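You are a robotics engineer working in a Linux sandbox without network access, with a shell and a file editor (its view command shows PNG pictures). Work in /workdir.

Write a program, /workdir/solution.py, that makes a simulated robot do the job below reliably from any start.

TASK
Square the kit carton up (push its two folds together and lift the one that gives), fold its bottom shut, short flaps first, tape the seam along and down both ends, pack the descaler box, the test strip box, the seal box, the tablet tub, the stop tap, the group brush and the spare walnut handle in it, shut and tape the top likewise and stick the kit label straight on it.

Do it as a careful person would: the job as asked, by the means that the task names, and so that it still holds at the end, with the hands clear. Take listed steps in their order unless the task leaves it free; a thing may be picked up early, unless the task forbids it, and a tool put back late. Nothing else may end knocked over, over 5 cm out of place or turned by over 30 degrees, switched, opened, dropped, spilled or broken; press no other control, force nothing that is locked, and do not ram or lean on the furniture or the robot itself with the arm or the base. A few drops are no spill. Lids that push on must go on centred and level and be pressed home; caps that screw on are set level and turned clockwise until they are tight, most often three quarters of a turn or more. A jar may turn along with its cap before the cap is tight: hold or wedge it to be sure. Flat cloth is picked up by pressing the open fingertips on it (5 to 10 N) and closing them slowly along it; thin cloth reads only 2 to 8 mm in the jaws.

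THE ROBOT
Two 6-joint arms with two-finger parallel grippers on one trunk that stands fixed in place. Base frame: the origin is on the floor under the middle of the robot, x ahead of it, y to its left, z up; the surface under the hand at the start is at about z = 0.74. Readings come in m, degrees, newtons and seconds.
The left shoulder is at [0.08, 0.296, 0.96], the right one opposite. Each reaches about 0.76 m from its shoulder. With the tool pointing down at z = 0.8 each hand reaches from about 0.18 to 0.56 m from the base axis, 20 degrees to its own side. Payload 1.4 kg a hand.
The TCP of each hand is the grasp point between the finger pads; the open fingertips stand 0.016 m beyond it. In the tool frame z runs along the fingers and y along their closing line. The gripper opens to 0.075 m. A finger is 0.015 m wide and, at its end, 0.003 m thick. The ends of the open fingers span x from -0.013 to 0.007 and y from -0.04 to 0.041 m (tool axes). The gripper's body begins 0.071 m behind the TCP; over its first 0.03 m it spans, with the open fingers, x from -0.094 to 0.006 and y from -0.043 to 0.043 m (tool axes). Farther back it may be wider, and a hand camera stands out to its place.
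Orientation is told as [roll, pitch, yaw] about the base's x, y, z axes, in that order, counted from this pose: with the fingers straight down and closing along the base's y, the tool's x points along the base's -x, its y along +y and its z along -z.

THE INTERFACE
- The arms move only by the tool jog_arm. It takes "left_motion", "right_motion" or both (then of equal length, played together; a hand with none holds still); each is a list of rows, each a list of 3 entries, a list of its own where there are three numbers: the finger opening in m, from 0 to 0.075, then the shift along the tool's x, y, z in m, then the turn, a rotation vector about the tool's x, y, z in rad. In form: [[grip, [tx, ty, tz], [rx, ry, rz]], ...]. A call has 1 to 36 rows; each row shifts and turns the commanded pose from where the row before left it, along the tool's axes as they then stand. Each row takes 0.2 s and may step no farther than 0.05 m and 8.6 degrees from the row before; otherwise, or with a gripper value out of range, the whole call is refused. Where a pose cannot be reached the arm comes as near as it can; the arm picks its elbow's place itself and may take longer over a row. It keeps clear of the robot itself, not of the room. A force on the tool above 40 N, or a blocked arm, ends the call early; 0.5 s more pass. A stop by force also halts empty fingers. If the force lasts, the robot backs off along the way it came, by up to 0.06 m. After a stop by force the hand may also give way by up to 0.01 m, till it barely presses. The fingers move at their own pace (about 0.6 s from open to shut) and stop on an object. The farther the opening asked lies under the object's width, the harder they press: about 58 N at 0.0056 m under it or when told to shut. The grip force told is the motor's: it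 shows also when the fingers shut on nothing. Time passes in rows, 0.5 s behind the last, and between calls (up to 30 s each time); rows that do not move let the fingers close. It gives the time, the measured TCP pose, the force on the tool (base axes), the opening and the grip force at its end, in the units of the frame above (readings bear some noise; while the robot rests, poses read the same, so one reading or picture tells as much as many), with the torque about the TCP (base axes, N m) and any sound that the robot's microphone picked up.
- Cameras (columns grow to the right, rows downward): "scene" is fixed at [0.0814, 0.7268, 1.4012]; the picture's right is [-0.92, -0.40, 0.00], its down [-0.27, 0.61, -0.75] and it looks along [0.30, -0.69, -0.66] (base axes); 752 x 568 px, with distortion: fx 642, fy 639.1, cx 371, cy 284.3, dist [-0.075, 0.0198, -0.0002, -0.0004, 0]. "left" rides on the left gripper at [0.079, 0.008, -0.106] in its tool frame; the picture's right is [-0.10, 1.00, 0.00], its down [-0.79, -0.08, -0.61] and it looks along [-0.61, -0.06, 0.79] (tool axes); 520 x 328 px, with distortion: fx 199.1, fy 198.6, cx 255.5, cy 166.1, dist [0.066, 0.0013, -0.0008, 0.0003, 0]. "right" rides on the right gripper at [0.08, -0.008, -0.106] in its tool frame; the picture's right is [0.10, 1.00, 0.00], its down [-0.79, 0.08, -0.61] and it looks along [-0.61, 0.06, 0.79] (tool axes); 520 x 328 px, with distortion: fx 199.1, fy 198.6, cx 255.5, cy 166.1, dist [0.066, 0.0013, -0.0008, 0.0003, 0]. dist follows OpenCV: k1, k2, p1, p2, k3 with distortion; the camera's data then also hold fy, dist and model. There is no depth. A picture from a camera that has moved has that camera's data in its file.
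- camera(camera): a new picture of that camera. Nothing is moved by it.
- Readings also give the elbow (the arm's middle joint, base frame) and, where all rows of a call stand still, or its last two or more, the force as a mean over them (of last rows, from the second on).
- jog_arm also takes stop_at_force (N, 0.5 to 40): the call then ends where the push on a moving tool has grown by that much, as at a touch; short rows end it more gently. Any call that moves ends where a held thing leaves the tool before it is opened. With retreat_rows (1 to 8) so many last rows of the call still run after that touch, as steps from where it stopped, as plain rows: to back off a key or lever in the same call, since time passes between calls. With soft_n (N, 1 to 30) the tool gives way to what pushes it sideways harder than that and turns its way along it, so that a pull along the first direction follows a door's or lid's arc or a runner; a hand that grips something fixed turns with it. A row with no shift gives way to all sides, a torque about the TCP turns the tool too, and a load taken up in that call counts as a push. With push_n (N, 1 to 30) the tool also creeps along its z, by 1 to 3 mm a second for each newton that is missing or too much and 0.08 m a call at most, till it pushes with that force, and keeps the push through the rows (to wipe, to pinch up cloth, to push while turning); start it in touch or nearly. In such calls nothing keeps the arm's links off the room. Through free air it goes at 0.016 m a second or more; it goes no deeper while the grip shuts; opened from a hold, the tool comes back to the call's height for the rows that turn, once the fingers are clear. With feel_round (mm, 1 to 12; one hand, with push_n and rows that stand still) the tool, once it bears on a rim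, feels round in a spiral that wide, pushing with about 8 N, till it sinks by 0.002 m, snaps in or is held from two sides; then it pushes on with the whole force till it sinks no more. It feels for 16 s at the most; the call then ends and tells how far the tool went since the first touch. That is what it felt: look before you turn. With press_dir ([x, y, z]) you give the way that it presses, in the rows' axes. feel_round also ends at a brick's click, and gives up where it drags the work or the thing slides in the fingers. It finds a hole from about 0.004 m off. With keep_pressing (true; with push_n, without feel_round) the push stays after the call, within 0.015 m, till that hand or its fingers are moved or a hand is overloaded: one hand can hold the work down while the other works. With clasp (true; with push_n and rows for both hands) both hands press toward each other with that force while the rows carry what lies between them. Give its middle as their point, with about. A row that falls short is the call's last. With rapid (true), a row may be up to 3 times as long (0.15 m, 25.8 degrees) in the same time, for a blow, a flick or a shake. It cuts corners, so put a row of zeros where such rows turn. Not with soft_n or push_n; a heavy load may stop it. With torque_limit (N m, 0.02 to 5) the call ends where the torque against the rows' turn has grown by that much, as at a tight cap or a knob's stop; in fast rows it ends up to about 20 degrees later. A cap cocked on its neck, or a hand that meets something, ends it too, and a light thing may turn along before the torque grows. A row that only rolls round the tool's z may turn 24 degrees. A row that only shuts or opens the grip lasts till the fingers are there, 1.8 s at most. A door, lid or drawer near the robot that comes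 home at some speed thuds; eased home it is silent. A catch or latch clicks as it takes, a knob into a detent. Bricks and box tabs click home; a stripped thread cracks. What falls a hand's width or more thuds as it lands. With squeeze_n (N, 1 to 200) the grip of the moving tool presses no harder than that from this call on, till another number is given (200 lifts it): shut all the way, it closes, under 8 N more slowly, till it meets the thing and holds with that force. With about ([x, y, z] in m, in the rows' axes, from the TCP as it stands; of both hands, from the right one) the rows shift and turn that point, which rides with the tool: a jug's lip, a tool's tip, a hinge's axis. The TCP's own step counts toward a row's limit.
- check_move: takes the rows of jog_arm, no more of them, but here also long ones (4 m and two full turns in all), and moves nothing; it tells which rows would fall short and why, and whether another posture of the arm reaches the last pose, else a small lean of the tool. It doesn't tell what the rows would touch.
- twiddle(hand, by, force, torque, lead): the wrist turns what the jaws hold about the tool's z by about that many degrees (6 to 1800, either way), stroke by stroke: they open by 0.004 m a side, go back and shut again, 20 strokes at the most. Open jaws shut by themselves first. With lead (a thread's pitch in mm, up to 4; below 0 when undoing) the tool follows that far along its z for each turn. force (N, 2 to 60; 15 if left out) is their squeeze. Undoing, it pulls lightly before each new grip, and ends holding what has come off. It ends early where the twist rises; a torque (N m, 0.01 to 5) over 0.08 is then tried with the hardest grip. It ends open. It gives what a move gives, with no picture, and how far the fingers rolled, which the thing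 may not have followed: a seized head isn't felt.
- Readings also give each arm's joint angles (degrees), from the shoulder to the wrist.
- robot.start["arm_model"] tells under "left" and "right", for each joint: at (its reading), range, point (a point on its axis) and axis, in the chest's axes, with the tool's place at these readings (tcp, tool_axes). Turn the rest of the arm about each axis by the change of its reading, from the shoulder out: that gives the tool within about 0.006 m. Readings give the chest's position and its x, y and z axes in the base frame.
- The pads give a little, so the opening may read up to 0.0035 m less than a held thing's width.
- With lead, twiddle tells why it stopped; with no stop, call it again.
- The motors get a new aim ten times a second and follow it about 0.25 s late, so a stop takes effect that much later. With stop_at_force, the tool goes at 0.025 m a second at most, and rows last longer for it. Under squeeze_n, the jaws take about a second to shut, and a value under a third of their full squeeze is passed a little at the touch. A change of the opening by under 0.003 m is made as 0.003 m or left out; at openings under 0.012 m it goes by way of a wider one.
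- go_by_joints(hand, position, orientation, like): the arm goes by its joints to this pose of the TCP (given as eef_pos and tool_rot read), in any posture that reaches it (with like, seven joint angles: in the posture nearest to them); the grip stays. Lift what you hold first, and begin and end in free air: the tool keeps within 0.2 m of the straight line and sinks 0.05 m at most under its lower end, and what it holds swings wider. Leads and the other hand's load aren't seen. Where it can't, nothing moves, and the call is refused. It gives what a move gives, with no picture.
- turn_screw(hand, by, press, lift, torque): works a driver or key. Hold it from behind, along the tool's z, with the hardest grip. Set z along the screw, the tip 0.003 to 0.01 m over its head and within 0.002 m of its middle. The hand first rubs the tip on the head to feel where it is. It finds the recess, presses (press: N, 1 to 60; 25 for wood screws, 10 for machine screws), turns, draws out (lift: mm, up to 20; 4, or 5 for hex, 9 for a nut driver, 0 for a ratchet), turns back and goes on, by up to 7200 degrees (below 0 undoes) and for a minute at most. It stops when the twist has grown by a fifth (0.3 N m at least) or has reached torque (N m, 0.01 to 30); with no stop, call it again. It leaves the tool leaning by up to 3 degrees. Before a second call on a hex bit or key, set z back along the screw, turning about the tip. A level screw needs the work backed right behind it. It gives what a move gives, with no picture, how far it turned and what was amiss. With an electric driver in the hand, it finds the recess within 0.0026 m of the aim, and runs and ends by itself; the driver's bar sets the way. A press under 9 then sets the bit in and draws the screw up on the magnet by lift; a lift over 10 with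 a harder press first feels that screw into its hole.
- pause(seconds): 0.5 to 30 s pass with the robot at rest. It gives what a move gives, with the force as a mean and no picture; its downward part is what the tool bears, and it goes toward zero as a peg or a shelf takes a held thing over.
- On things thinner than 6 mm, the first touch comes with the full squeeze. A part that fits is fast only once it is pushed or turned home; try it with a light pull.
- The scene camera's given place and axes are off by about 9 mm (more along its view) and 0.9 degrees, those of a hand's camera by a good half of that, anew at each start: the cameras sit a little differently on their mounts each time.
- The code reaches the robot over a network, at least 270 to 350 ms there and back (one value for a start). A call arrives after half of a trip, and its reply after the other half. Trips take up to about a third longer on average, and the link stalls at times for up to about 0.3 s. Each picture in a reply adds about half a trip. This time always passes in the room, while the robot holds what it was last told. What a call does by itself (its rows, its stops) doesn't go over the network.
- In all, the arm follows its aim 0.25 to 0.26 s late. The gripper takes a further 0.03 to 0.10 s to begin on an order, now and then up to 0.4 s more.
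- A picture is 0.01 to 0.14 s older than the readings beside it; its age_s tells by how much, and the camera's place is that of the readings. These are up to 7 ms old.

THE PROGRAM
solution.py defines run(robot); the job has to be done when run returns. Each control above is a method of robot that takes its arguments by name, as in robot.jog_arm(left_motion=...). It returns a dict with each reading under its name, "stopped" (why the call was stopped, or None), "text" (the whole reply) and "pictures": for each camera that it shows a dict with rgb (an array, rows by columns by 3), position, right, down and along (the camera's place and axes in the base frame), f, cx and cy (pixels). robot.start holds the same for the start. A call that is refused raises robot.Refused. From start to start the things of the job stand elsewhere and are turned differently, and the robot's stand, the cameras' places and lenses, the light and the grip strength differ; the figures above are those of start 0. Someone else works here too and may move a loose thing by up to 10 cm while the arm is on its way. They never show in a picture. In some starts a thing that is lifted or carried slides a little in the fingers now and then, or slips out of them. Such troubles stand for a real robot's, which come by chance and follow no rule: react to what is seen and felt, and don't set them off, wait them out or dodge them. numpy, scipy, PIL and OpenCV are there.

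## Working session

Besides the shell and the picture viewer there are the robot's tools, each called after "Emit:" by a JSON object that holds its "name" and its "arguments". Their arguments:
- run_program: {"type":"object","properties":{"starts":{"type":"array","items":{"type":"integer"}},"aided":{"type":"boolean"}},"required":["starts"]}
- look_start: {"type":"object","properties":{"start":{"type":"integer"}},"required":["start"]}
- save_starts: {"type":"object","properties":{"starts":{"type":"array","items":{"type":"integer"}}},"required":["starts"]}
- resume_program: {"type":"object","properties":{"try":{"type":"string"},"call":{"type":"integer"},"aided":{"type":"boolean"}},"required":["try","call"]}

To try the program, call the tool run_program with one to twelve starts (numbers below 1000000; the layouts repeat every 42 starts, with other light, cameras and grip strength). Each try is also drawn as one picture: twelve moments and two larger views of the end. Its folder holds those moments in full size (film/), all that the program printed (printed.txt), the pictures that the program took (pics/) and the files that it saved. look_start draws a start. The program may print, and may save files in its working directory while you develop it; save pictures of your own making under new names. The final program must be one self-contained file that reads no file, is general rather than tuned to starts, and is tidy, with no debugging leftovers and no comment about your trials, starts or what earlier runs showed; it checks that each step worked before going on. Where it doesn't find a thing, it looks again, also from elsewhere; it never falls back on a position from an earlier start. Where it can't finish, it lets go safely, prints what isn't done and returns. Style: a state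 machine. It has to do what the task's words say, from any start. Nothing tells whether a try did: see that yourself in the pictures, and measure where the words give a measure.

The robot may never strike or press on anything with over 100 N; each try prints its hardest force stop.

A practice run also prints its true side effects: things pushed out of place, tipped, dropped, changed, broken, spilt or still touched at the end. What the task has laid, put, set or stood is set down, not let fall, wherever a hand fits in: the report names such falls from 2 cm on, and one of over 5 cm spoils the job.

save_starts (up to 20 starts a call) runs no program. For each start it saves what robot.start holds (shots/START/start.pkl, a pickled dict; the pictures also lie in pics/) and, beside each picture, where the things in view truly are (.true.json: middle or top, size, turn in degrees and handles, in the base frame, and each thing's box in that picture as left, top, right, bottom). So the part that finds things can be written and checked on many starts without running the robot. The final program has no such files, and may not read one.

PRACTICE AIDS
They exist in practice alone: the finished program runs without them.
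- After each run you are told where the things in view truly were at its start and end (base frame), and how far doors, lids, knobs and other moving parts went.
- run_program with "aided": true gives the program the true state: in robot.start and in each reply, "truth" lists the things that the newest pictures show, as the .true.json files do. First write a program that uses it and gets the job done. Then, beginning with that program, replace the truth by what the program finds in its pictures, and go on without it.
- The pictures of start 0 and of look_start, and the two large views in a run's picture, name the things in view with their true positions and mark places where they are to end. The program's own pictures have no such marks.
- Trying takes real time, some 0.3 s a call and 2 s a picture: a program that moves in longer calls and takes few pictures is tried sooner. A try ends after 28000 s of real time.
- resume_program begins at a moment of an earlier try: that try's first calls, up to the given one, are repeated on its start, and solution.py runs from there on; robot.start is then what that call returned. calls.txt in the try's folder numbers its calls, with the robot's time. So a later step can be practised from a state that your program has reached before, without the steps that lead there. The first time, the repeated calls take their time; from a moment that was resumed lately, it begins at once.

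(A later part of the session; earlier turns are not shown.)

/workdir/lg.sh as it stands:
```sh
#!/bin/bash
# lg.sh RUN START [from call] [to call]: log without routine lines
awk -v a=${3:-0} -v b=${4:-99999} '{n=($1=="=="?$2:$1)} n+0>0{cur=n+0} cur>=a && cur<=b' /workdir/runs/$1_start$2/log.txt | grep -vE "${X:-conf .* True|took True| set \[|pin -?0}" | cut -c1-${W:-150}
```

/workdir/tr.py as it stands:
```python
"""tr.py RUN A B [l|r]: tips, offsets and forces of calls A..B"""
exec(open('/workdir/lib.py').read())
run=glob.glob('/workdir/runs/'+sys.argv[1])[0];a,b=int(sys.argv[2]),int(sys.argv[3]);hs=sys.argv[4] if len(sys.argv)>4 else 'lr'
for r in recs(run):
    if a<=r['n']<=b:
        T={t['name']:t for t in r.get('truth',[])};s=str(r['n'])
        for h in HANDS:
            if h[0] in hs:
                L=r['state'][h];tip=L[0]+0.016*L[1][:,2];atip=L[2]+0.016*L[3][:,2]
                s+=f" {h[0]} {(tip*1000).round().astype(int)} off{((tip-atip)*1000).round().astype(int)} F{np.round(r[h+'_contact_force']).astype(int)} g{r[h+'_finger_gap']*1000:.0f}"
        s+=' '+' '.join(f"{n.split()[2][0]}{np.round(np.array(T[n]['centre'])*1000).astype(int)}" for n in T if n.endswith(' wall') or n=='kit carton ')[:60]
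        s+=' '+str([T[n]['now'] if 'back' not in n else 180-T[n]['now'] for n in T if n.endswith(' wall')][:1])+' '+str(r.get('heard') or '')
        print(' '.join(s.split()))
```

```bash
cd /workdir; cat src/job.py
```

```text
# ---------------------------------------------------------------- the job, state by state

class Job(Labeller):
    """Each state does a step, checks it and names the next state."""

    MOST_VISITS = {"pack": 30, "recover": 10, "place_flat": 12, "turn_over": 9, "take_gun": 10, "check_flaps": 12, "face_carton": 10}
    AFTER_TROUBLE = {"loosen": "place_flat", "square": "place_flat", "stand_up": "place_flat",
                     "tape_seam": "check_flaps", "lay_gun": "check_flaps", "stick_label": "take_label"}

    def __init__(self, robot):
        super().__init__(robot)
        self.to_do = ["square the carton", "fold and tape the bottom", "pack the items", "fold and tape the top",
                      "stick the label straight on", "put the tape gun back"]
        self.visits = Counter()
        self.bench = self.keep_out = self.gun_home = self.interrupted = None

    def work(self, state):
        """Runs the states to their end; returns False if one of them has been tried too often."""
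        self.visits.clear()
        while state is not None:
            name = state.__name__
            self.visits[name] += 1
            if self.visits[name] > self.MOST_VISITS.get(name, 6):
                return False
            state = self.step(state)
        return True

    def step(self, state):
        try:
            return state()
        except Exception as trouble:
            print(f"Trouble in {state.__name__}: {trouble}")
            if state != self.recover:
                self.interrupted = state.__name__
            return self.recover

    def done(self, part):
        if part in self.to_do:
            self.to_do.remove(part)
            self.visits.clear()

    # ------------------------------------------------ getting ready

    def survey(self):
        pictures = self.calibrate()
        carton, fit = flat_carton(pictures, self.on_the_table)
        if fit.agreement < 0.8:
            raise Trouble("the carton was not found")
        self.seek(self.leaflet, self.label, self.gun, *self.items, pictures=pictures)
        self.carton = carton
        self.plan_bench()
        return self.clear

    def leeway(self, flat):
        """The room between the flat carton and what stands on the table."""
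        return gap_between(flat.block(), (replace(self.label, size=(0.12, 0.118, FEEDER_HEIGHT), offset=0.026 * Y), self.leaflet))

    def plan_bench(self):
        """Chooses where to square the carton, and marks the parts of the table that the work needs."""
        def paths(flat):
            return {self.left: [pin_pose(flat, 0.03, 0.02), pin_pose(flat, 0.016, 0), stop_pose(flat, 0.018)],
                    self.right: [fork_pose(flat, 2, 0.007)[0].opened(OPEN) + 0.02 * flat.along] + [fork_pose(flat, skew, 0.03)[0] for skew in (60, 125)]}
        places = [Carton(on_table(place), place[2]) for place in
                  product(np.arange(0.39, 0.48, 0.01), np.arange(-0.04, 0.21, 0.02), range(-81, -106, -3))]
        costs = {flat: (abs(flat.at[1]) + abs(flat.at[0] - 0.44)) / 15 + abs(flat.yaw + 92) / 3000
                 + max(0.0, 0.01 - self.ease(self.clasps(replace(flat, skew=90.0)), ["carton", self.gun, *self.items]))
                 for flat in places if self.on_the_table(pin_pose(flat, 0.02, 0).tip) and self.leeway(flat) > 0.012}
        self.bench, _ = self.easiest(costs, paths, costs.get, without=["carton", self.gun, *self.items])
        self.keep_out = [grown(flat.block(), 0.02) for flat in (self.carton, self.detour(), self.bench)]
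        self.keep_out += [block(self.bench.at - 0.015 * X, 0, (0.14, 0.84, 0.1)), block(vec(0.39, 0), 0, (0.19, 0.82, 0.1)),
                          block(vec(0.41, 0), 0, (0.36, 0.4, 0.1))]

    def detour(self):
        """A place short of the bench by way of which the flat carton gets past the label's feeder."""
        def squeeze(via):
            gaps = [self.leeway(flat) for flat in self.carton.way_to(via, self.bench)]
            return np.maximum(0.015 - vec(*gaps), 0).sum() + norm(via.at - self.bench.at) / 50
        return min((replace(self.bench, at=self.bench.at - back * X) for back in np.arange(0, 0.13, 0.03)), key=squeeze)

    def clear(self):
        if self.gun_home is None:
            self.stow_gun()
        self.put_aside(self.keep_out)
        return self.place_flat

    def gun_rests(self):
        """Places out of the way where the tape gun lies ready to be taken up for use."""
        gun, best = self.gun, self.right.arm.base + 0.42 * heading(-45)
        places = sorted(self.free_places(gun, np.arange(0.24, 0.47, 0.02), np.arange(-0.68, -0.45, 0.02), range(20, 71, 10), self.keep_out),
                        key=lambda place: norm((place[0] - best)[:2]) + abs(place[1] - 40) / 300)
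        return [place for place in places if self.grasp_ease(self.right, gun, gun_grasp(gun), *place) > 0.02]

    def plain_gun_grasps(self):
        """Grasps with the camera behind the gun or else over it. Those that lean over its roll hold the handle higher up."""
        gun = self.gun
        ways = [(180, lean, 0.015 + 0.008 * (lean > 0)) for lean in (-15, -5, -25, 8, 13, 18)] + [(0, lean, -0.015) for lean in (6, 18, 28, -10, -25)]
        grasps = [grasp_of(gun, spin, lean, tilt, slide=slide) for tilt in (0, -14, 14) for spin, lean, slide in ways]
        grasps = [replace(grasp, pose=grasp.pose + 0.011 * (grasp.pose.R[0, 2] < 0) * Z, gap=0.06) for grasp in grasps]
        return [grasp for grasp in grasps if self.grasp_ease(self.right, gun, grasp, gun.at, gun.yaw) > 0.005]

    def stow_gun(self):
        if not self.carry(self.right, self.gun, self.gun_rests(), self.plain_gun_grasps):
            raise Trouble("no place for the tape gun")
        self.gun_home = self.gun_home or self.right.taken_from

    # ------------------------------------------------ squaring the carton

    def place_flat(self):
        self.see_carton()
        carton, bench = self.carton, self.bench
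        if carton.standing:
            return self.fold_short_flaps
        if carton.skew > 15:
            return self.stand_up if carton.skew > 75 else self.square
        if carton.near(bench, 0.017, 5):
            return self.loosen
        self.slide(self.detour(), bench)
        return self.place_flat

    def loosen(self):
        if not self.break_open():
            return self.place_flat
        self.carton = replace(self.carton, skew=10.0)
        self.see_carton()
        return self.square

    def square(self):
        self.or_else = [replace(self.carton, skew=skew) for skew in (8.0, 50.0, 92.0)]
        self.push_square()
        self.carton = self.or_else.pop()
        return self.place_flat

    def stand_up(self):
        self.done("square the carton")
        self.roll()
        return self.place_flat

    # ------------------------------------------------ shutting the end that is up

    def fold_short_flaps(self):
        def paths(carton):
            return self.each(lambda hand: [short_pinch(hand, carton, 0.04)] + [short_push(hand, carton, fold) for fold in (0, 90, 135)]
                             + [astride(hand, carton, depth, 0.06) for depth in (-0.08, 0.0)])
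        if self.carton.folds[1] == 0:
            self.steer(self.easiest(self.spots(range(-75, -49, 5)), paths, lambda spot: -(spot.yaw + 50) / 1000, without=["carton"])[0])
            self.see_carton()
            self.fold_short()
        return self.crease_short_flaps

    def crease_short_flaps(self):
        self.carton = replace(self.carton, skew=90.0)
        self.see_carton()
        self.crease_short()
        return self.bend_long_flaps

    def bend_long_flaps(self):
        """Bends the far long flap, then the near one. One that springs right back has met a short flap."""
        def pinches(carton):
            return {self.left: [long_pinch(carton, side, fold, depth) for side in (1, -1) for fold, depth in ((0, -0.03), (50, 0.03), (27, -0.035))]}
        self.see_carton()
        if self.carton.folds[2] < 15:
            spots = self.spots(range(-58, -29, 4))
            self.bend_long(-1, 48, self.easiest(spots, pinches, lambda spot: norm(spot.at - self.carton.at) / 10, without=["carton"])[0])
            self.see_carton()
        if self.carton.folds[2] < 6:
            return self.crease_short_flaps
        self.bend_long(1, 52, unpressed(self.taping_spot()))
        return self.press_long_flaps

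    def press_long_flaps(self):
        self.see_carton()
        return self.check_flaps if self.press_long() else self.press_long_flaps

    def check_flaps(self):
        """Tape holds the long flaps down, or else the carton has to stand well for taping."""
        self.see_carton()
        if min(self.carton.folds) > 70 and self.visits["tape_seam"]:
            self.carton = replace(self.carton, folds=(90.0,) * 4)
            return self.face_carton
        placed = self.carton.near(self.taping_spot(), 0.035, 9)
        return self.take_gun if placed or self.visits["bend_long_flaps"] > 2 else self.bend_long_flaps

    def take_gun(self):
        gun, rests = self.gun, self.gun_rests()
        if self.grasp_ease(self.right, gun, gun_grasp(gun), gun.at, gun.yaw) < 0.008:
            self.stow_gun()
        if not self.take_up(self.right, gun, gun_grasp(gun)):
            return self.take_gun
        self.right.taken_from = rests[0] if rests else self.right.taken_from
        return self.tape_seam

    def tape_seam(self):
        self.draw_tape()
        return self.lay_gun

    def lay_gun(self):
        self.park(self.left)
        self.set_down(self.right, *self.right.taken_from)
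        return self.check_flaps

    def slid_to_best(self, yaw, place, paths):
        """Slides the carton to the spot near this place that suits the poses best, unless it stands about as well."""
        spot, ease = self.easiest(self.spots([yaw]), paths, lambda spot: norm(spot.at - place) / 6, without=["carton"])
        if self.carton.near(spot, 0.035, 12) and self.ease(paths(self.carton), ["carton"]) > min(0.012, ease - 0.008):
            return False
        self.slide(spot)
        self.see_carton()
        return True

    def face_carton(self):
        """Turns the taped carton to face the robot, ready to be turned over or labelled."""
        yaw, paths = (-95, self.labelling) if self.carton.shut else (-90, self.clasps)
        return self.face_carton if self.slid_to_best(yaw, on_table((0.42, 0)), paths) else self.check_tape

    def check_tape(self):
        if self.tape_holds():
            self.done("fold and tape the top" if self.carton.shut else "fold and tape the bottom")
        elif self.visits["tape_seam"] < 3:
            self.slide(self.taping_spot())
            self.see_carton()
            return self.take_gun
        return self.take_label if self.carton.shut else self.turn_over

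    # ------------------------------------------------ packing

    def turn_over(self):
        """Rolls the carton twice, so that it stands on its taped bottom."""
        carton = self.carton
        if carton.standing and carton.shut:
            return self.pack
        if not self.slid_to_best(-90, on_table((0.42 if carton.standing else 0.38, 0)), self.clasps):
            self.roll()
            self.see_carton()
        return self.turn_over

    def pack(self):
        thing = next((thing for name in SLOTS for thing in self.standing_about() if thing.name == name), None)
        if thing is None:
            self.done("pack the items")
            self.see_carton()
            return self.fold_short_flaps
        self.put_in(thing)
        return self.pack

    # ------------------------------------------------ the label

    def take_label(self):
        if self.right.holds:
            return self.stick_label
        self.park(self.left)
        self.look_for(self.right, self.label)
        return self.stick_label if self.peel_label() else self.take_label

    def stick_label(self):
        self.lay_label()
        return self.rub_label

    def rub_label(self):
        found = self.label_on_top(self.see_carton())
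        if found is None:
            return self.take_label
        self.wipe_label(found[0])
        found = self.label_on_top(self.see_carton())
        if found is not None and abs(found[1]) < 6:
            self.done("stick the label straight on")
        return self.return_gun

    # ------------------------------------------------ ending and mending

    def return_gun(self):
        gun = self.gun
        if self.gun_home is not None and (norm(gun.at - self.gun_home[0]) > 0.025 or abs(wrap(gun.yaw - self.gun_home[1])) > 15):
            at, yaw = self.gun_home
            places = [(at + vec(x, y, 0), yaw) for x, y in ((0, 0), (0, -0.015), (0.015, 0), (-0.015, 0), (0, 0.015))]
            if not self.carry(self.right, gun, places, self.plain_gun_grasps):
                self.stow_gun()
            self.look_for(self.right, gun)
            return self.return_gun
        self.done("put the tape gun back")
        return self.withdraw

    def withdraw(self):
        self.park(self.left, self.right)
        return None

    def free_hands(self):
        """Backs the hands off from what they touch, sets down what they carry and finds what they have lost."""
        for hand in self.hands.values():
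            hand.relax()
            if hand.holds and hand.holds[0] is not self.label and not hand.holds[1].filled(hand.gap):
                self.note_loss(hand)
            if not hand.holds:
                self.set_grip(hand, min(hand.gap + 0.02, OPEN))
            if self.room(hand, hand.q)[0] < 0.02:
                self.move(hand, hand.aim.ahead(-0.03) + 0.03 * Z, step=0.01)
        for hand in self.hands.values():
            if hand.holds and hand.holds[0] is not self.label:
                self.make_way(hand)
                self.set_down(hand, *hand.taken_from)
        while self.astray:
            self.look_for(*self.astray[0])
            del self.astray[0]

    def recover(self):
        """After a step has gone wrong, sees how things stand and takes the work up again."""
        self.free_hands()
        if self.carton is not None:
            self.see_carton()
        return getattr(self, self.AFTER_TROUBLE.get(self.interrupted, self.interrupted))

    def give_up(self):
        self.free_hands()
        return self.return_gun


def run(robot):
    job = Job(robot)
    if not job.work(job.survey):
        job.work(job.give_up)
    if job.to_do:
        print("Not done: " + ", ".join(job.to_do))
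```

```bash
cd /workdir; cat src/motion.py; cat src/plan.py
```

```text
# ---------------------------------------------------------------- moving the arms

class Hand:
    """What is known of one hand: where it is meant to be and what it was last told."""

    def __init__(self, name, start):
        self.name = name
        self.drawn, self.arm = Arm(name), TrueArm(name)
        self.holds, self.held, self.load = None, NO_BALLS, (0.0, np.zeros(3))
        self.grip = min(OPEN, float(start[name + "_finger_gap"]))
        self.read(start)
        self.restart()

    def read(self, reply):
        rot = Rot.from_euler("xyz", reply[self.name + "_tool_rot"], degrees=True).as_matrix() @ DOWN
        self.reading = Pose(vec(*reply[self.name + "_eef_pos"]), rot)
        self.q = self.drawn.inverse(self.reading)
        if self.q is None:
            self.q = np.delete(vec(*reply[self.name + "_joint angles"]), 2)
        self.gap = reply[self.name + "_finger_gap"]

    def restart(self):
        """Takes up from where the hand has come to rest, after the arm has made that its command."""
        self.command, self.wanted, self.unsure = self.reading, self.q, False
        self.drift, self.torque = np.zeros((2, 6))
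        self.relax()

    def relax(self):
        """Aims at no more than staying where the hand is."""
        self.aim, self.bias = self.pose, np.zeros(6)

    def reckon(self):
        """Works out from the joints what the arm is following, since it has not taken a command as given."""
        self.command = self.command_for(self.q, self.torque_at(self.q, replace(self.pose, wrench=self.aim.wrench)))
        self.unsure = True

    @property
    def pose(self):
        return self.arm.forward(self.q - GIVE * self.torque)

    def torque_at(self, q, pose):
        weight, middle = self.load
        return self.arm.jacobian(q) @ pose.pushing(weight * Z, pose.p + pose.R @ middle).wrench

    def command_for(self, q, torque):
        return self.drawn.forward(np.clip(q + torque / STIFFNESS + FRICTION * self.drift + self.bias, LOW + 0.5, HIGH - 0.5))

    def ask(self, pose):
        """The command that makes the soft joints come to rest at this pose, with its wrench and their friction."""
        q = self.arm.solve(pose)
        self.torque = self.torque_at(q, pose)
        q = q + GIVE * self.torque
        self.drift = np.clip(self.drift + (q - self.wanted) / 0.3, -1, 1)
        self.aim, self.wanted = replace(pose, grip=None), q
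        return self.command_for(q, self.torque).opened(pose.grip)

    def rows(self, commands):
        rows = []
        for to in commands:
            p, R = self.command.p, self.command.R
            self.grip = self.grip if to.grip is None else float(to.grip)
            rows.append([self.grip, (R.T @ (to.p - p)).tolist(), rotvec(R.T @ to.R).tolist()])
            self.command = to
        return rows

    def correct(self, gain, most):
        """Asks the joints for more where they have fallen behind, up to a force of about `most`."""
        bias = self.bias + gain * (self.wanted - self.q)
        levers = norm(self.arm.jacobian(self.q)[:, :3]) + 0.03
        self.bias = bias / max(1.0, (np.abs(bias) * STIFFNESS / levers).max() / most)

    def balls(self, q=None):
        return arm_balls(self.arm, self.q if q is None else q, hand_balls(max(self.grip, self.gap), self.held))


class Rig:
    """The two arms, moved along paths of true poses."""

    def __init__(self, robot):
        self.robot = robot
        self.reply = robot.start
        self.hands = {name: Hand(name, robot.start) for name in HANDS}
        self.left, self.right = self.hands.values()
        self.heard = ""

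    def obstacles(self, without=()):
        return []

    def take(self, reply):
        self.reply = reply
        self.heard += " " + str(reply.get("heard") or "")
        for hand in self.hands.values():
            hand.read(reply)
        return reply

    def other(self, hand):
        return self.hands[OTHER[hand.name]]

    def send(self, commands, carrying, options):
        """Sends the commands of one or both hands in as many rows and calls as they take.
        Unless something is carried, a thing that leaves the fingers does not end the move."""
        while len(next(iter(commands.values()))):
            steps = {hand: [] for hand in commands}
            for together in zip(*commands.values()):
                legs = [(steps[hand][-1] if steps[hand] else hand.command, to) for hand, to in zip(commands, together)]
                count = max(len(line(*leg, 0.049, 8.5)) for leg in legs)
                for hand, leg in zip(commands, legs):
                    steps[hand] += line(*leg, count=count)
            motion = {hand.name + "_motion": hand.rows(steps[hand][:36]) for hand in commands}
            reply = self.take(self.robot.jog_arm(**motion, **options))
            stopped, done = reply["stopped"], 36
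            if stopped and (carrying or "left the tool" not in stopped):
                for hand in commands:
                    hand.restart()
                raise Trouble(f"the move was stopped: {stopped}")
            if stopped:
                done = int(re.search(r"row (\d+)", stopped).group(1))
            for hand in commands:
                if stopped:
                    hand.command = hand.reading
                elif f"{hand.name} hand out of reach" in reply["text"]:
                    hand.reckon()
            commands = {hand: steps[hand][done:] for hand in commands}

    def play(self, paths, carrying=False, **options):
        """Runs a path for one or both hands; the shorter one waits at its end."""
        n = max(map(len, paths.values()))
        self.send({hand: [hand.ask(pose) for pose in list(path) + [path[-1]] * (n - len(path))]
                   for hand, path in paths.items()}, carrying, options)

    def move(self, hand, *poses, step=0.03, turn_step=7.0, **options):
        """Straight lines through these poses."""
        corners = (hand.aim,) + poses
        self.play({hand: sum((line(a, b, step, turn_step) for a, b in zip(corners, poses)), [])}, **options)

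    def both(self, poses, count=None, **options):
        """A straight line for each hand, at the same time."""
        count = count or max(len(line(hand.aim, pose)) for hand, pose in poses.items())
        self.play({hand: line(hand.aim, pose, count=count) for hand, pose in poses.items()}, **options)

    def track(self, paths, chunk=2, most=12.0, within=1.0, **options):
        """Follows the paths in short calls, and after each makes up for what has held the hands back.
        At the end it goes on with that for a while, till they are so near to their aim."""
        count = max(map(len, paths.values()))
        for k in range(0, count + 4 * chunk, chunk):
            if k >= count and all(norm(hand.pose.p - hand.aim.p) < within for hand in paths):
                return
            self.play({hand: path[k:k + chunk] or path[-1:] for hand, path in paths.items()}, **options)
            for hand in paths:
                hand.correct(0.7, most)

    def settle(self, *hands, within=0.0015, **options):
        """Brings hands that hang free closer to their aim."""
        for _ in range(3):
            off = [hand for hand in hands if norm(hand.pose.p - hand.aim.p) > within and hand.arm.reach(hand.aim) > 1]
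            if not off:
                return
            for hand in off:
                hand.correct(0.8, 4.0)
            self.play({hand: [hand.aim] for hand in off}, **options)

    def set_grip(self, hand, gap, **options):
        self.play({hand: [hand.aim.opened(gap)]}, **options)

    def room(self, hand, q, without=()):
        """The free room round an arm at these joint angles."""
        return clearance(*hand.balls(q), STAND + self.obstacles(without), self.other(hand).balls())

    def ease(self, paths, without=(), gap=0.0, floor=-1.0, touch=0.0):
        """The least margin that these poses of one or both hands leave, to obstacles and, at 2.5 mm a degree,
        to the joints' limits. Once it is under `floor`, it isn't worked out further. Obstacles count as `touch` smaller."""
        least, angles = 0.04, {}
        for hand, poses in paths.items():
            least = min([least] + [hand.arm.reach(pose) / 400 for pose in poses])
            if least < max(floor, -0.1):
                return least
            angles[hand] = np.array([hand.arm.inverse(pose) for pose in poses])
        obstacles, balls = [(middle, axes, half - touch) for middle, axes, half in self.obstacles(without)], None
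        for hand, q in angles.items():
            own = arm_balls(hand.arm, q, hand_balls(paths[hand][0].grip or gap, hand.held))
            least, balls = min(least, clearance(*own, STAND + obstacles, balls, low=True, sunk=touch).min()), own
        return least

    def easiest(self, choices, paths_of, cost=lambda choice: 0.0, **options):
        """The choice whose poses leave the most margin, less its cost; and that margin."""
        best, worth, margin = None, -1.0, -1.0
        for choice in sorted(choices, key=cost):
            if 0.04 - cost(choice) <= worth:
                break
            ease = self.ease(paths_of(choice), floor=worth + cost(choice), **options)
            if ease - cost(choice) > worth:
                best, worth, margin = choice, ease - cost(choice), ease
        if best is None:
            raise Trouble("there is no room for the next move")
        return best, margin

    def anchor(self, hand):
        """Gives a free hand its command outright, so that the shifts of the rows count from there."""
        rot, hand.unsure = Rot.from_matrix(hand.command.R @ DOWN).as_euler("xyz", degrees=True), False
        with suppress(self.robot.Refused):
            self.take(self.robot.go_by_joints(hand=hand.name, position=hand.command.p.tolist(), orientation=rot.tolist(),
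                                              like=self.reply[hand.name + "_joint angles"]))

    def swing(self, hand, pose, without=(), **options):
        """Takes a hand to this pose through free air."""
        if hand.unsure:
            self.anchor(hand)
        qa, qb = hand.arm.solve(hand.aim), hand.arm.solve(pose)
        corners = find_way(qa, qb, lambda q: self.room(hand, q, without))
        if corners is None:
            raise Trouble(f"no free way for the {hand.name} arm")
        path = []
        for a, b in zip(corners, corners[1:]):
            for n in range(1, 200):
                p, R = hand.arm.chain(np.linspace(a, b, n + 1))[:2]
                turns = np.degrees(norm(rotvec(R[1:] @ R[:-1].transpose(0, 2, 1))))
                if norm(np.diff(p, axis=0)).max() < 0.04 and turns.max() < 8:
                    break
            path += [Pose(*at) for at in zip(p[1:], R[1:])]
            path.append(path[-1])
        hand.bias = np.zeros(6)
        self.play({hand: path[:-2] + [pose]}, **options)
        if hand.unsure or norm(hand.pose.p - hand.arm.forward(qb).p) > 0.018:
            self.anchor(hand)
            self.play({hand: [pose]}, **options)

    def pause(self, seconds):
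        self.take(self.robot.pause(seconds=seconds))


# ---------------------------------------------------------------- ways through free air

FINGER_BALLS = np.array([[-0.003, 0.002, 0.009, 0.008], [-0.008, 0.005, -0.008, 0.013], [-0.018, 0.007, -0.03, 0.02],
                         [-0.02, 0.004, -0.055, 0.024], [-0.055, 0.004, -0.058, 0.024]])
HAND_BALLS = np.array([[-0.044 + x, y, -0.087, 0.03] for x in (-0.027, 0.027) for y in (-0.02, 0.02)]
                      + [[-0.044, 0, -0.125, 0.038], [0.085, 0, -0.112, 0.024], [0.045, 0, -0.122, 0.014],
                         [0.012, 0, -0.132, 0.016]])
LINK_RADII = vec(0.045, 0.045, 0.045, 0.055, 0.055, 0.05, 0.045, 0.045, 0.042, 0.042)
SHYNESS = 0.022     # the arms refuse to come nearer to each other
NO_BALLS = np.zeros((0, 4))
JOINT_LEVERS = np.radians(vec(0.4, 0.4, 0.35, 0.25, 0.2, 0.12))


def hand_balls(gap, held=NO_BALLS):
    """The hand and what it holds as balls (x, y, z, radius) in the tool's axes."""
    finger = FINGER_BALLS + [0, gap / 2, 0, 0]
    return np.vstack([finger, finger * [1, -1, 1, 1], HAND_BALLS, held])


def arm_balls(arm, q, tool):
    """Middles (one set for each row of joint angles) and radii of the balls that cover an arm."""
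    p, R, points, axes = arm.chain(np.atleast_2d(q))
    shoulder, elbow, knuckle, wrist = points[:, 1:5].transpose(1, 0, 2)
    links = [shoulder + k * (elbow - shoulder) for k in (0.3, 0.53, 0.77, 1)]
    links += [elbow + k * (knuckle - elbow) for k in (0.25, 0.5, 0.75, 1)]
    links += [wrist, wrist + 0.05 * arm.side * axes[:, 4]]
    middles = np.concatenate([np.stack(links, 1), p[:, None] + tool[:, :3] @ R.transpose(0, 2, 1)], 1)
    return middles, np.r_[LINK_RADII, tool[:, 3]]


def block(middle, yaw, size):
    """An upright obstacle that stands on the table, as its foot's middle, its axes and half its extent."""
    return on_table(middle), turn(Z, yaw), vec(size[0] / 2, size[1] / 2, size[2])


def grown(obstacle, by):
    return obstacle[0], obstacle[1], obstacle[2] + by


STAND = [(vec(0, 0, 0.872), np.eye(3), vec(0.16, 0.45, 0.018)), (vec(0, 0, 0.7), np.eye(3), vec(0.11, 0.4, 0.16)),
         (vec(-0.04, 0, 1.0), np.eye(3), vec(0.035, 0.035, 0.6)), (vec(0.02, 0, 1.33), np.eye(3), vec(0.07, 0.07, 0.06))]


def distance_to(points, obstacle):
    middle, axes, half = obstacle
    d = np.abs((points - middle) @ axes) - half
    return norm(np.maximum(d, 0)) + np.minimum(d.max(-1), 0)


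def rim(obstacle):
    """Points round a block's foot."""
    middle, axes, half = obstacle
    line = np.linspace(-1, 1, 30)
    return middle + np.array([point for k in line for point in ((k, -1, 0), (k, 1, 0), (-1, k, 0), (1, k, 0))]) * half @ axes.T


def gap_between(obstacle, things):
    return min(distance_to(rim(obstacle), thing.block()).min() for thing in things)


def blocked(eye, rays, obstacle):
    """Which of these rays from a point meet the obstacle."""
    middle, axes, half = obstacle
    ends = (np.array([-half, half]) - (eye - middle) @ axes).reshape((2,) + (1,) * (rays.ndim - 1) + (3,)) / (rays @ axes + 1e-9)
    return np.maximum(ends.min(0).max(-1), 0) < ends.max(0).min(-1)


def clearance(middles, radii, blocks, balls=None, low=False, sunk=0.0):
    """For each set of balls, the least distance to the table, the blocks and the other arm's balls.
    With `low`, the fingers' ends may touch the table, which counts as `sunk` lower."""
    least = middles[..., 2] - TABLE + sunk + 0.04 * low * (radii < 0.015)
    for obstacle in blocks:
        least = np.minimum(least, distance_to(middles, obstacle))
    if balls is not None:
        others, sizes = balls
        squares = ((middles ** 2).sum(-1)[..., None] + (others ** 2).sum(-1)[..., None, :]
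                   - 2 * middles @ others.swapaxes(-1, -2))
        least = np.minimum(least, (np.sqrt(np.maximum(squares, 0)) - sizes).min(-1) - SHYNESS)
    return (least - radii).min(-1)


def joint_distance(qa, qb):
    return norm((qb - qa) * JOINT_LEVERS)


def find_way(qa, qb, room, margin=0.025):
    """Corners of a way in joint space on which room(q) keeps the margin (less near ends that do not have it)."""
    ends = room(np.array([qa, qb]))

    def shortfall(corners):
        q = np.vstack([np.linspace(a, b, int(joint_distance(a, b) / 0.015) + 2) for a, b in zip(corners, corners[1:])])
        asked = np.minimum(margin, np.minimum(ends[0] - 0.003 + 0.1 * joint_distance(q, qa),
                                              ends[1] - 0.003 + 0.1 * joint_distance(q, qb)))
        return np.maximum(asked - room(q), 0).sum()

    def cost(via):
        corners = [qa, *via, qb]
        return 200 * shortfall(corners) + sum(joint_distance(a, b) for a, b in zip(corners, corners[1:]))

    if shortfall([qa, qb]) == 0:
        return [qa, qb]
    chance = np.random.default_rng(0)
    allowed = lambda q: np.clip(q, LOW + 4, HIGH - 4)
    best = None
    for count, spread in ((1, 20), (2, 20), (2, 35), (3, 30), (3, 45), (4, 45)):
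        straight = np.linspace(qa, qb, count + 2)[1:-1]
        via = min((allowed(straight + chance.normal(0, spread, 6) + chance.normal(0, spread / 2, (count, 6)))
                   for _ in range(50)), key=cost)
        least = cost(via)
        for size in np.geomspace(15, 3, 130):
            other = allowed(via + chance.normal(0, size, via.shape) * (chance.random(via.shape) < 0.4))
            price = cost(other)
            if price < least:
                least, via = price, other
        if best is None or least < best[0]:
            best = least, [qa, *via, qb]
        if shortfall(best[1]) < 0.003:
            break
    return best[1] if shortfall(best[1]) < 0.04 else None
```

```bash
cd /workdir; python3 tr.py 088_start14 780 817 | cut -c1-220
```

```text
780 l [366 138 891] off[0 1 0] F[ 0 0 -1] g44 r [525 -48 894] off[3 2 3] F[ 0 0 -1] g45 l[362 134 792] r[516 -55 792] [88.7]
781 l [365 138 954] off[-1 1 3] F[-2 1 -3] g44 r [528 -48 967] off[ 6 2 16] F[0 0 0] g45 l[362 134 792] r[516 -55 792] [88.7]
782 l [ 391 247 1030] off[1 0 2] F[-1 -1 0] g75 r [528 -47 968] off[ 5 3 17] F[-5 -2 -2] g45 r[516 -55 792] b[373 -16 792] [88.7]
783 l [ 391 247 1031] off[1 0 2] F[ 0 0 -1] g75 r [ 343 -176 1072] off[-4 -3 5] F[1 0 3] g75 l[362 134 792] b[373 -16 792] [88.7]
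784 l [ 391 247 1031] off[1 0 2] F[ 0 0 -1] g75 r [ 343 -176 1070] off[-4 -3 4] F[1 0 2] g75 l[362 134 792] b[373 -16 792] [88.7]
785 l [ 391 247 1031] off[1 0 2] F[ 0 0 -1] g75 r [ 343 -176 1070] off[-4 -3 4] F[1 0 2] g75 l[362 134 792] b[373 -16 792] [88.7]
786 l [ 391 247 1031] off[1 0 2] F[ 0 0 -1] g75 r [ 343 -176 1070] off[-4 -3 4] F[1 0 2] g75 l[362 134 792] b[373 -16 792] [88.7]
787 l [ 391 247 1031] off[1 0 2] F[ 0 0 -1] g75 r [ 343 -176 1070] off[-4 -3 4] F[1 0 2] g75 l[362 134 792] b[373 -16 792] r[516 -55 792] [88.7]
788 l [354 115 960] off[ 2 1 -1] F[-1 0 -2] g59 r [ 342 -176 1070] off[-4 -3 3] F[1 0 2] g75 l[362 134 792] b[373 -16 792] r[516 -55 792] [88.7]
789 l [354 116 961] off[2 2 0] F[1 0 0] g44 r [518 -48 971] off[25 13 10] F[4 0 0] g45 r[516 -55 792] l[362 134 792] b[373 -16 792] [88.7]
790 l [354 116 961] off[2 2 0] F[ 1 -1 1] g44 r [534 -42 969] off[41 19 8] F[-8 -4 -5] g45 r[516 -55 792] l[362 134 792] b[373 -16 792] [88.7]
791 l [354 116 961] off[2 2 0] F[1 0 0] g44 r [537 -39 971] off[44 22 10] F[-8 -4 -4] g45 r[516 -55 792] l[362 134 792] b[373 -16 792] [88.7]
792 l [354 115 905] off[2 1 0] F[ 0 -1 1] g44 r [491 -61 900] off[-2 0 -6] F[5 1 2] g45 l[362 134 792] r[516 -55 792] b[373 -16 792] [88.7]
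793 l [362 49 849] off[ 4 -13 49] F[ 3 -1 2] g16 r [437 -40 824] off[-7 3 24] F[0 0 0] g16 b[411 -65 792] l[385 83 792] r[557 -90 792] [88.7]
794 l [358 53 838] off[ 0 -10 38] F[-6 -5 32] g16 r [453 -54 815] off[ 9 -10 14] F[-6 1 13] g16 b[411 -65 792] l[385 84 792] r[557 -90 792] [88.7]
795 l [367 52 871] off[-4 5 -9] F[ 5 -2 1] g45 r [436 -31 873] off[ 4 -3 -8] F[2 2 0] g45 l[385 83 792] b[411 -66 792] r[557 -90 792] [88.7]
796 l [337 89 888] off[ 0 0 -7] F[-1 1 -1] g60 r [470 -72 889] off[ 5 -2 -6] F[6 4 1] g60 l[382 88 792] b[402 -62 792] r[547 -93 792] [88.7]
797 l [ 337 217 1005] off[-2 1 -3] F[ 3 -2 2] g75 r [470 -72 888] off[ 5 -2 -7] F[2 1 1] g60 r[521 -85 792] b[379 -41 792] l[374 110 792] [88.7]
798 l [ 337 217 1005] off[-2 1 -3] F[0 0 1] g75 r [ 345 -174 1060] off[ 0 0 -7] F[0 1 0] g75 l[374 110 792] b[379 -41 792] r[521 -85 792] [88.7]
799 l [ 337 217 1005] off[-2 1 -3] F[ 1 -1 0] g75 r [ 345 -174 1060] off[ 0 0 -6] F[0 0 1] g75 l[374 110 792] b[379 -41 792] r[521 -85 792] [88.7]
800 l [ 337 217 1005] off[-2 1 -3] F[ 1 -1 0] g75 r [ 345 -174 1060] off[ 0 0 -6] F[0 0 1] g75 l[374 110 792] b[379 -41 792] r[521 -85 792] [88.7]
801 l [ 337 217 1005] off[-2 1 -3] F[ 1 -1 0] g75 r [ 345 -174 1060] off[ 0 0 -6] F[0 0 1] g75 l[374 110 792] b[379 -41 792] r[521 -85 792] [88.7]
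802 l [ 337 217 1005] off[-2 1 -3] F[ 1 -1 0] g75 r [ 345 -174 1060] off[ 0 0 -6] F[0 0 1] g75 l[374 110 792] b[379 -41 792] r[521 -85 792] [88.7]
803 l [349 70 922] off[-2 4 -8] F[-1 1 0] g60 r [ 345 -174 1060] off[ 0 0 -7] F[0 1 0] g75 l[374 110 792] b[379 -41 792] r[521 -85 792] [88.7]
804 l [349 70 922] off[-2 4 -8] F[0 1 0] g60 r [ 475 -100 924] off[ 5 -1 -6] F[ 1 -1 0] g60 l[374 110 792] r[521 -85 792] b[379 -41 792] [88.7]
805 l [348 71 872] off[-3 5 -8] F[ 0 -1 2] g60 r [ 474 -101 875] off[ 4 -2 -5] F[0 0 2] g60 l[374 110 792] r[521 -85 792] b[379 -41 792] [88.7]
806 l [348 68 874] off[-3 2 -6] F[-1 2 0] g60 r [ 472 -101 877] off[ 2 -1 -3] F[-2 -2 -1] g60 l[374 110 792] r[521 -85 792] b[379 -41 792] [88.7]
807 l [351 67 877] off[-1 0 -3] F[ 0 0 -2] g60 r [ 472 -100 878] off[ 2 -1 -2] F[-3 -1 -1] g60 l[374 110 792] r[521 -85 792] b[379 -41 792] [88.7]
808 l [350 66 877] off[-1 0 -3] F[-1 2 -1] g60 r [ 472 -100 878] off[ 2 0 -2] F[1 0 1] g60 l[374 110 792] r[521 -85 792] b[379 -41 792] [88.7]
809 l [353 58 845] off[ 1 -9 37] F[-1 -1 25] g60 r [ 475 -107 837] off[ 5 -8 29] F[ 3 1 18] g60 r[521 -85 792] l[374 110 792] b[379 -41 792] [88.7]
810 l [349 64 844] off[-2 -3 36] F[-1 0 24] g42 r [ 475 -109 838] off[ 4 -9 30] F[-2 -1 14] g42 l[374 110 792] r[521 -85 792] b[379 -41 792] [88.7]
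811 l [344 68 841] off[-4 -2 33] F[-1 2 31] g35 r [ 476 -108 836] off[ 3 -5 28] F[ 0 0 22] g34 l[375 110 792] r[521 -85 792] b[379 -41 792] [88.7]
812 l [344 69 839] off[-5 -2 31] F[-2 1 31] g35 r [ 477 -110 836] off[ 4 -7 28] F[-3 -2 21] g34 l[375 110 792] r[521 -85 792] b[379 -41 792] [88.7]
813 l [344 69 839] off[-5 -2 31] F[-2 1 31] g35 r [ 477 -110 836] off[ 4 -7 28] F[-3 0 22] g34 l[375 110 792] r[521 -85 792] b[379 -41 792] [88.7]
814 l [345 68 840] off[-3 -3 32] F[-6 1 29] g35 r [ 477 -110 836] off[ 4 -7 28] F[ 0 0 22] g34 l[375 110 792] r[521 -85 792] b[379 -41 792] [88.7]
815 l [345 68 840] off[-4 -3 32] F[-4 1 30] g35 r [ 477 -111 836] off[ 4 -7 28] F[-1 0 22] g34 l[375 110 792] r[521 -85 792] b[379 -41 792] [88.7]
816 l [334 79 849] off[-6 -4 41] F[0 0 1] g4 r [ 477 -120 844] off[-4 -6 36] F[1 1 1] g6 l[373 110 792] r[520 -85 792] b[379 -41 792] [88.7]
817 l [356 68 909] off[ 5 1 -21] F[-3 3 -1] g60 r [474 -91 903] off[ 4 9 -27] F[3 2 0] g60 r[520 -85 792] l[373 110 792] b[379 -41 792] [88.7]
```

```bash
cd /workdir; ls runs/088_start14 | head -80; ls runs/088_start14/pics | tail -80 | tr '\n' ' '; W=170 ./lg.sh 088 14 760 830 | grep -v '^!!' | head -70
```

```text
calls.txt
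conf_219.pkl
conf_458.pkl
conf_651.pkl
end_578.png
film
film.png
log.txt
pics
printed.txt
rec.pkl
see_1000.pkl
see_1017.pkl
see_1023.pkl
see_1040.pkl
see_1046.pkl
see_1063.pkl
see_1069.pkl
see_1087.pkl
see_264.pkl
see_280.pkl
see_307.pkl
see_328.pkl
see_344.pkl
see_362.pkl
see_376.pkl
see_395.pkl
see_413.pkl
see_432.pkl
see_453.pkl
see_544.pkl
see_558.pkl
see_571.pkl
see_591.pkl
see_604.pkl
see_770.pkl
see_787.pkl
see_802.pkl
see_823.pkl
see_846.pkl
see_868.pkl
see_897.pkl
see_964.pkl
see_970.pkl
see_976.pkl
see_994.pkl
solution.py
spot_1111.pkl
spot_147.pkl
spot_223.pkl
spot_462.pkl
spot_655.pkl
state_0_survey.pkl
state_1008_recover.pkl
state_1017_bend_long_flaps.pkl
state_1031_recover.pkl
state_103_clear.pkl
state_1040_bend_long_flaps.pkl
state_1054_recover.pkl
state_1063_bend_long_flaps.pkl
state_1078_recover.pkl
state_1087_give_up.pkl
state_1089_return_gun.pkl
state_1111_return_gun.pkl
state_1111_withdraw.pkl
state_258_place_flat.pkl
state_274_place_flat.pkl
state_280_loosen.pkl
state_307_square.pkl
state_322_place_flat.pkl
state_328_stand_up.pkl
state_338_place_flat.pkl
state_344_fold_short_flaps.pkl
state_370_crease_short_flaps.pkl
state_389_bend_long_flaps.pkl
state_426_press_long_flaps.pkl
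state_447_check_flaps.pkl
state_453_take_gun.pkl
state_469_tape_seam.pkl
state_529_lay_gun.pkl
628_scene.json 628_scene.png 639_left.json 639_left.png 640_right.json 640_right.png 641_scene.json 641_scene.png 652_left.json 652_left.png 653_right.json 653_right.png 654_scene.json 654_scene.png 658_left.json 658_left.png 683_left.json 683_left.png 702_left.json 702_left.png 705_left.json 705_left.png 706_scene.json 706_scene.png 729_left.json 729_left.png 745_left.json 745_left.png 765_left.json 765_left.png 782_left.json 782_left.png 802_left.json 802_left.png 822_left.json 822_left.png 823_right.json 823_right.png 824_scene.json 824_scene.png 839_left.json 839_left.png 840_right.json 840_right.png 841_scene.json 841_scene.png 854_left.json 854_left.png 855_right.json 855_right.png 856_scene.json 856_scene.png 875_left.json 875_left.png 876_right.json 876_right.png 877_scene.json 877_scene.png 898_left.json 898_left.png 899_right.json 899_right.png 900_scene.json 900_scene.png 920_left.json 920_left.png 921_right.json 921_right.png 922_scene.json 922_scene.png 949_left.json 949_left.png 950_right.json 950_right.png 951_scene.json 951_scene.png 955_right.json 955_right.png 956_scene.json 956_scene.png 764 inside stop tap ('-2 48 77', 0, 7) 
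== 764 1441s pack
770 SEE q0.90 n3 372 -4 y-91 s90 f0/0 err [ 1 -3  1] max 5 y-90 t90 th=89 
== 770 1449s fold_short_flaps
781 1473s steer  y-51 t90 th=89 lb=90 
787 SEE q0.88 n3 438 39 y-51 s90 f0/0 err [-1 -1  1] max 3 y-51 t90 th=89 lb=90 rb=90 
790 1491s ANCHOR | r [ 0.531 -0.049  0.983] off[38 17  7] 14d g45  y-51 t90 th=89 lb=90 rb=90 
796 1507s fold_short  y-48 t90 th=89 lb=90 lt=-3 rb=90 
== 796 1507s crease_short_flaps
802 SEE q0.91 n3 449 11 y-54 s90 f0/0 err [ 2 -1  1] max 6 y-53 t90 th=89 rb=90 
817 1541s crease_short  y-53 t90 th=89 rb=90 
== 817 1541s bend_long_flaps
823 SEE q0.92 n3 447 11 y-52 s90 f8/10 err [ 0 -1  1] max 3 y-53 t90 th=89 lb=90 rb=90 
830 1563s shut | l [0.503 0.065 0.908] off[ 1  3 -5] 1d g3  y-53 t90 th=89 ft=10 lb=90 rb=90 
```

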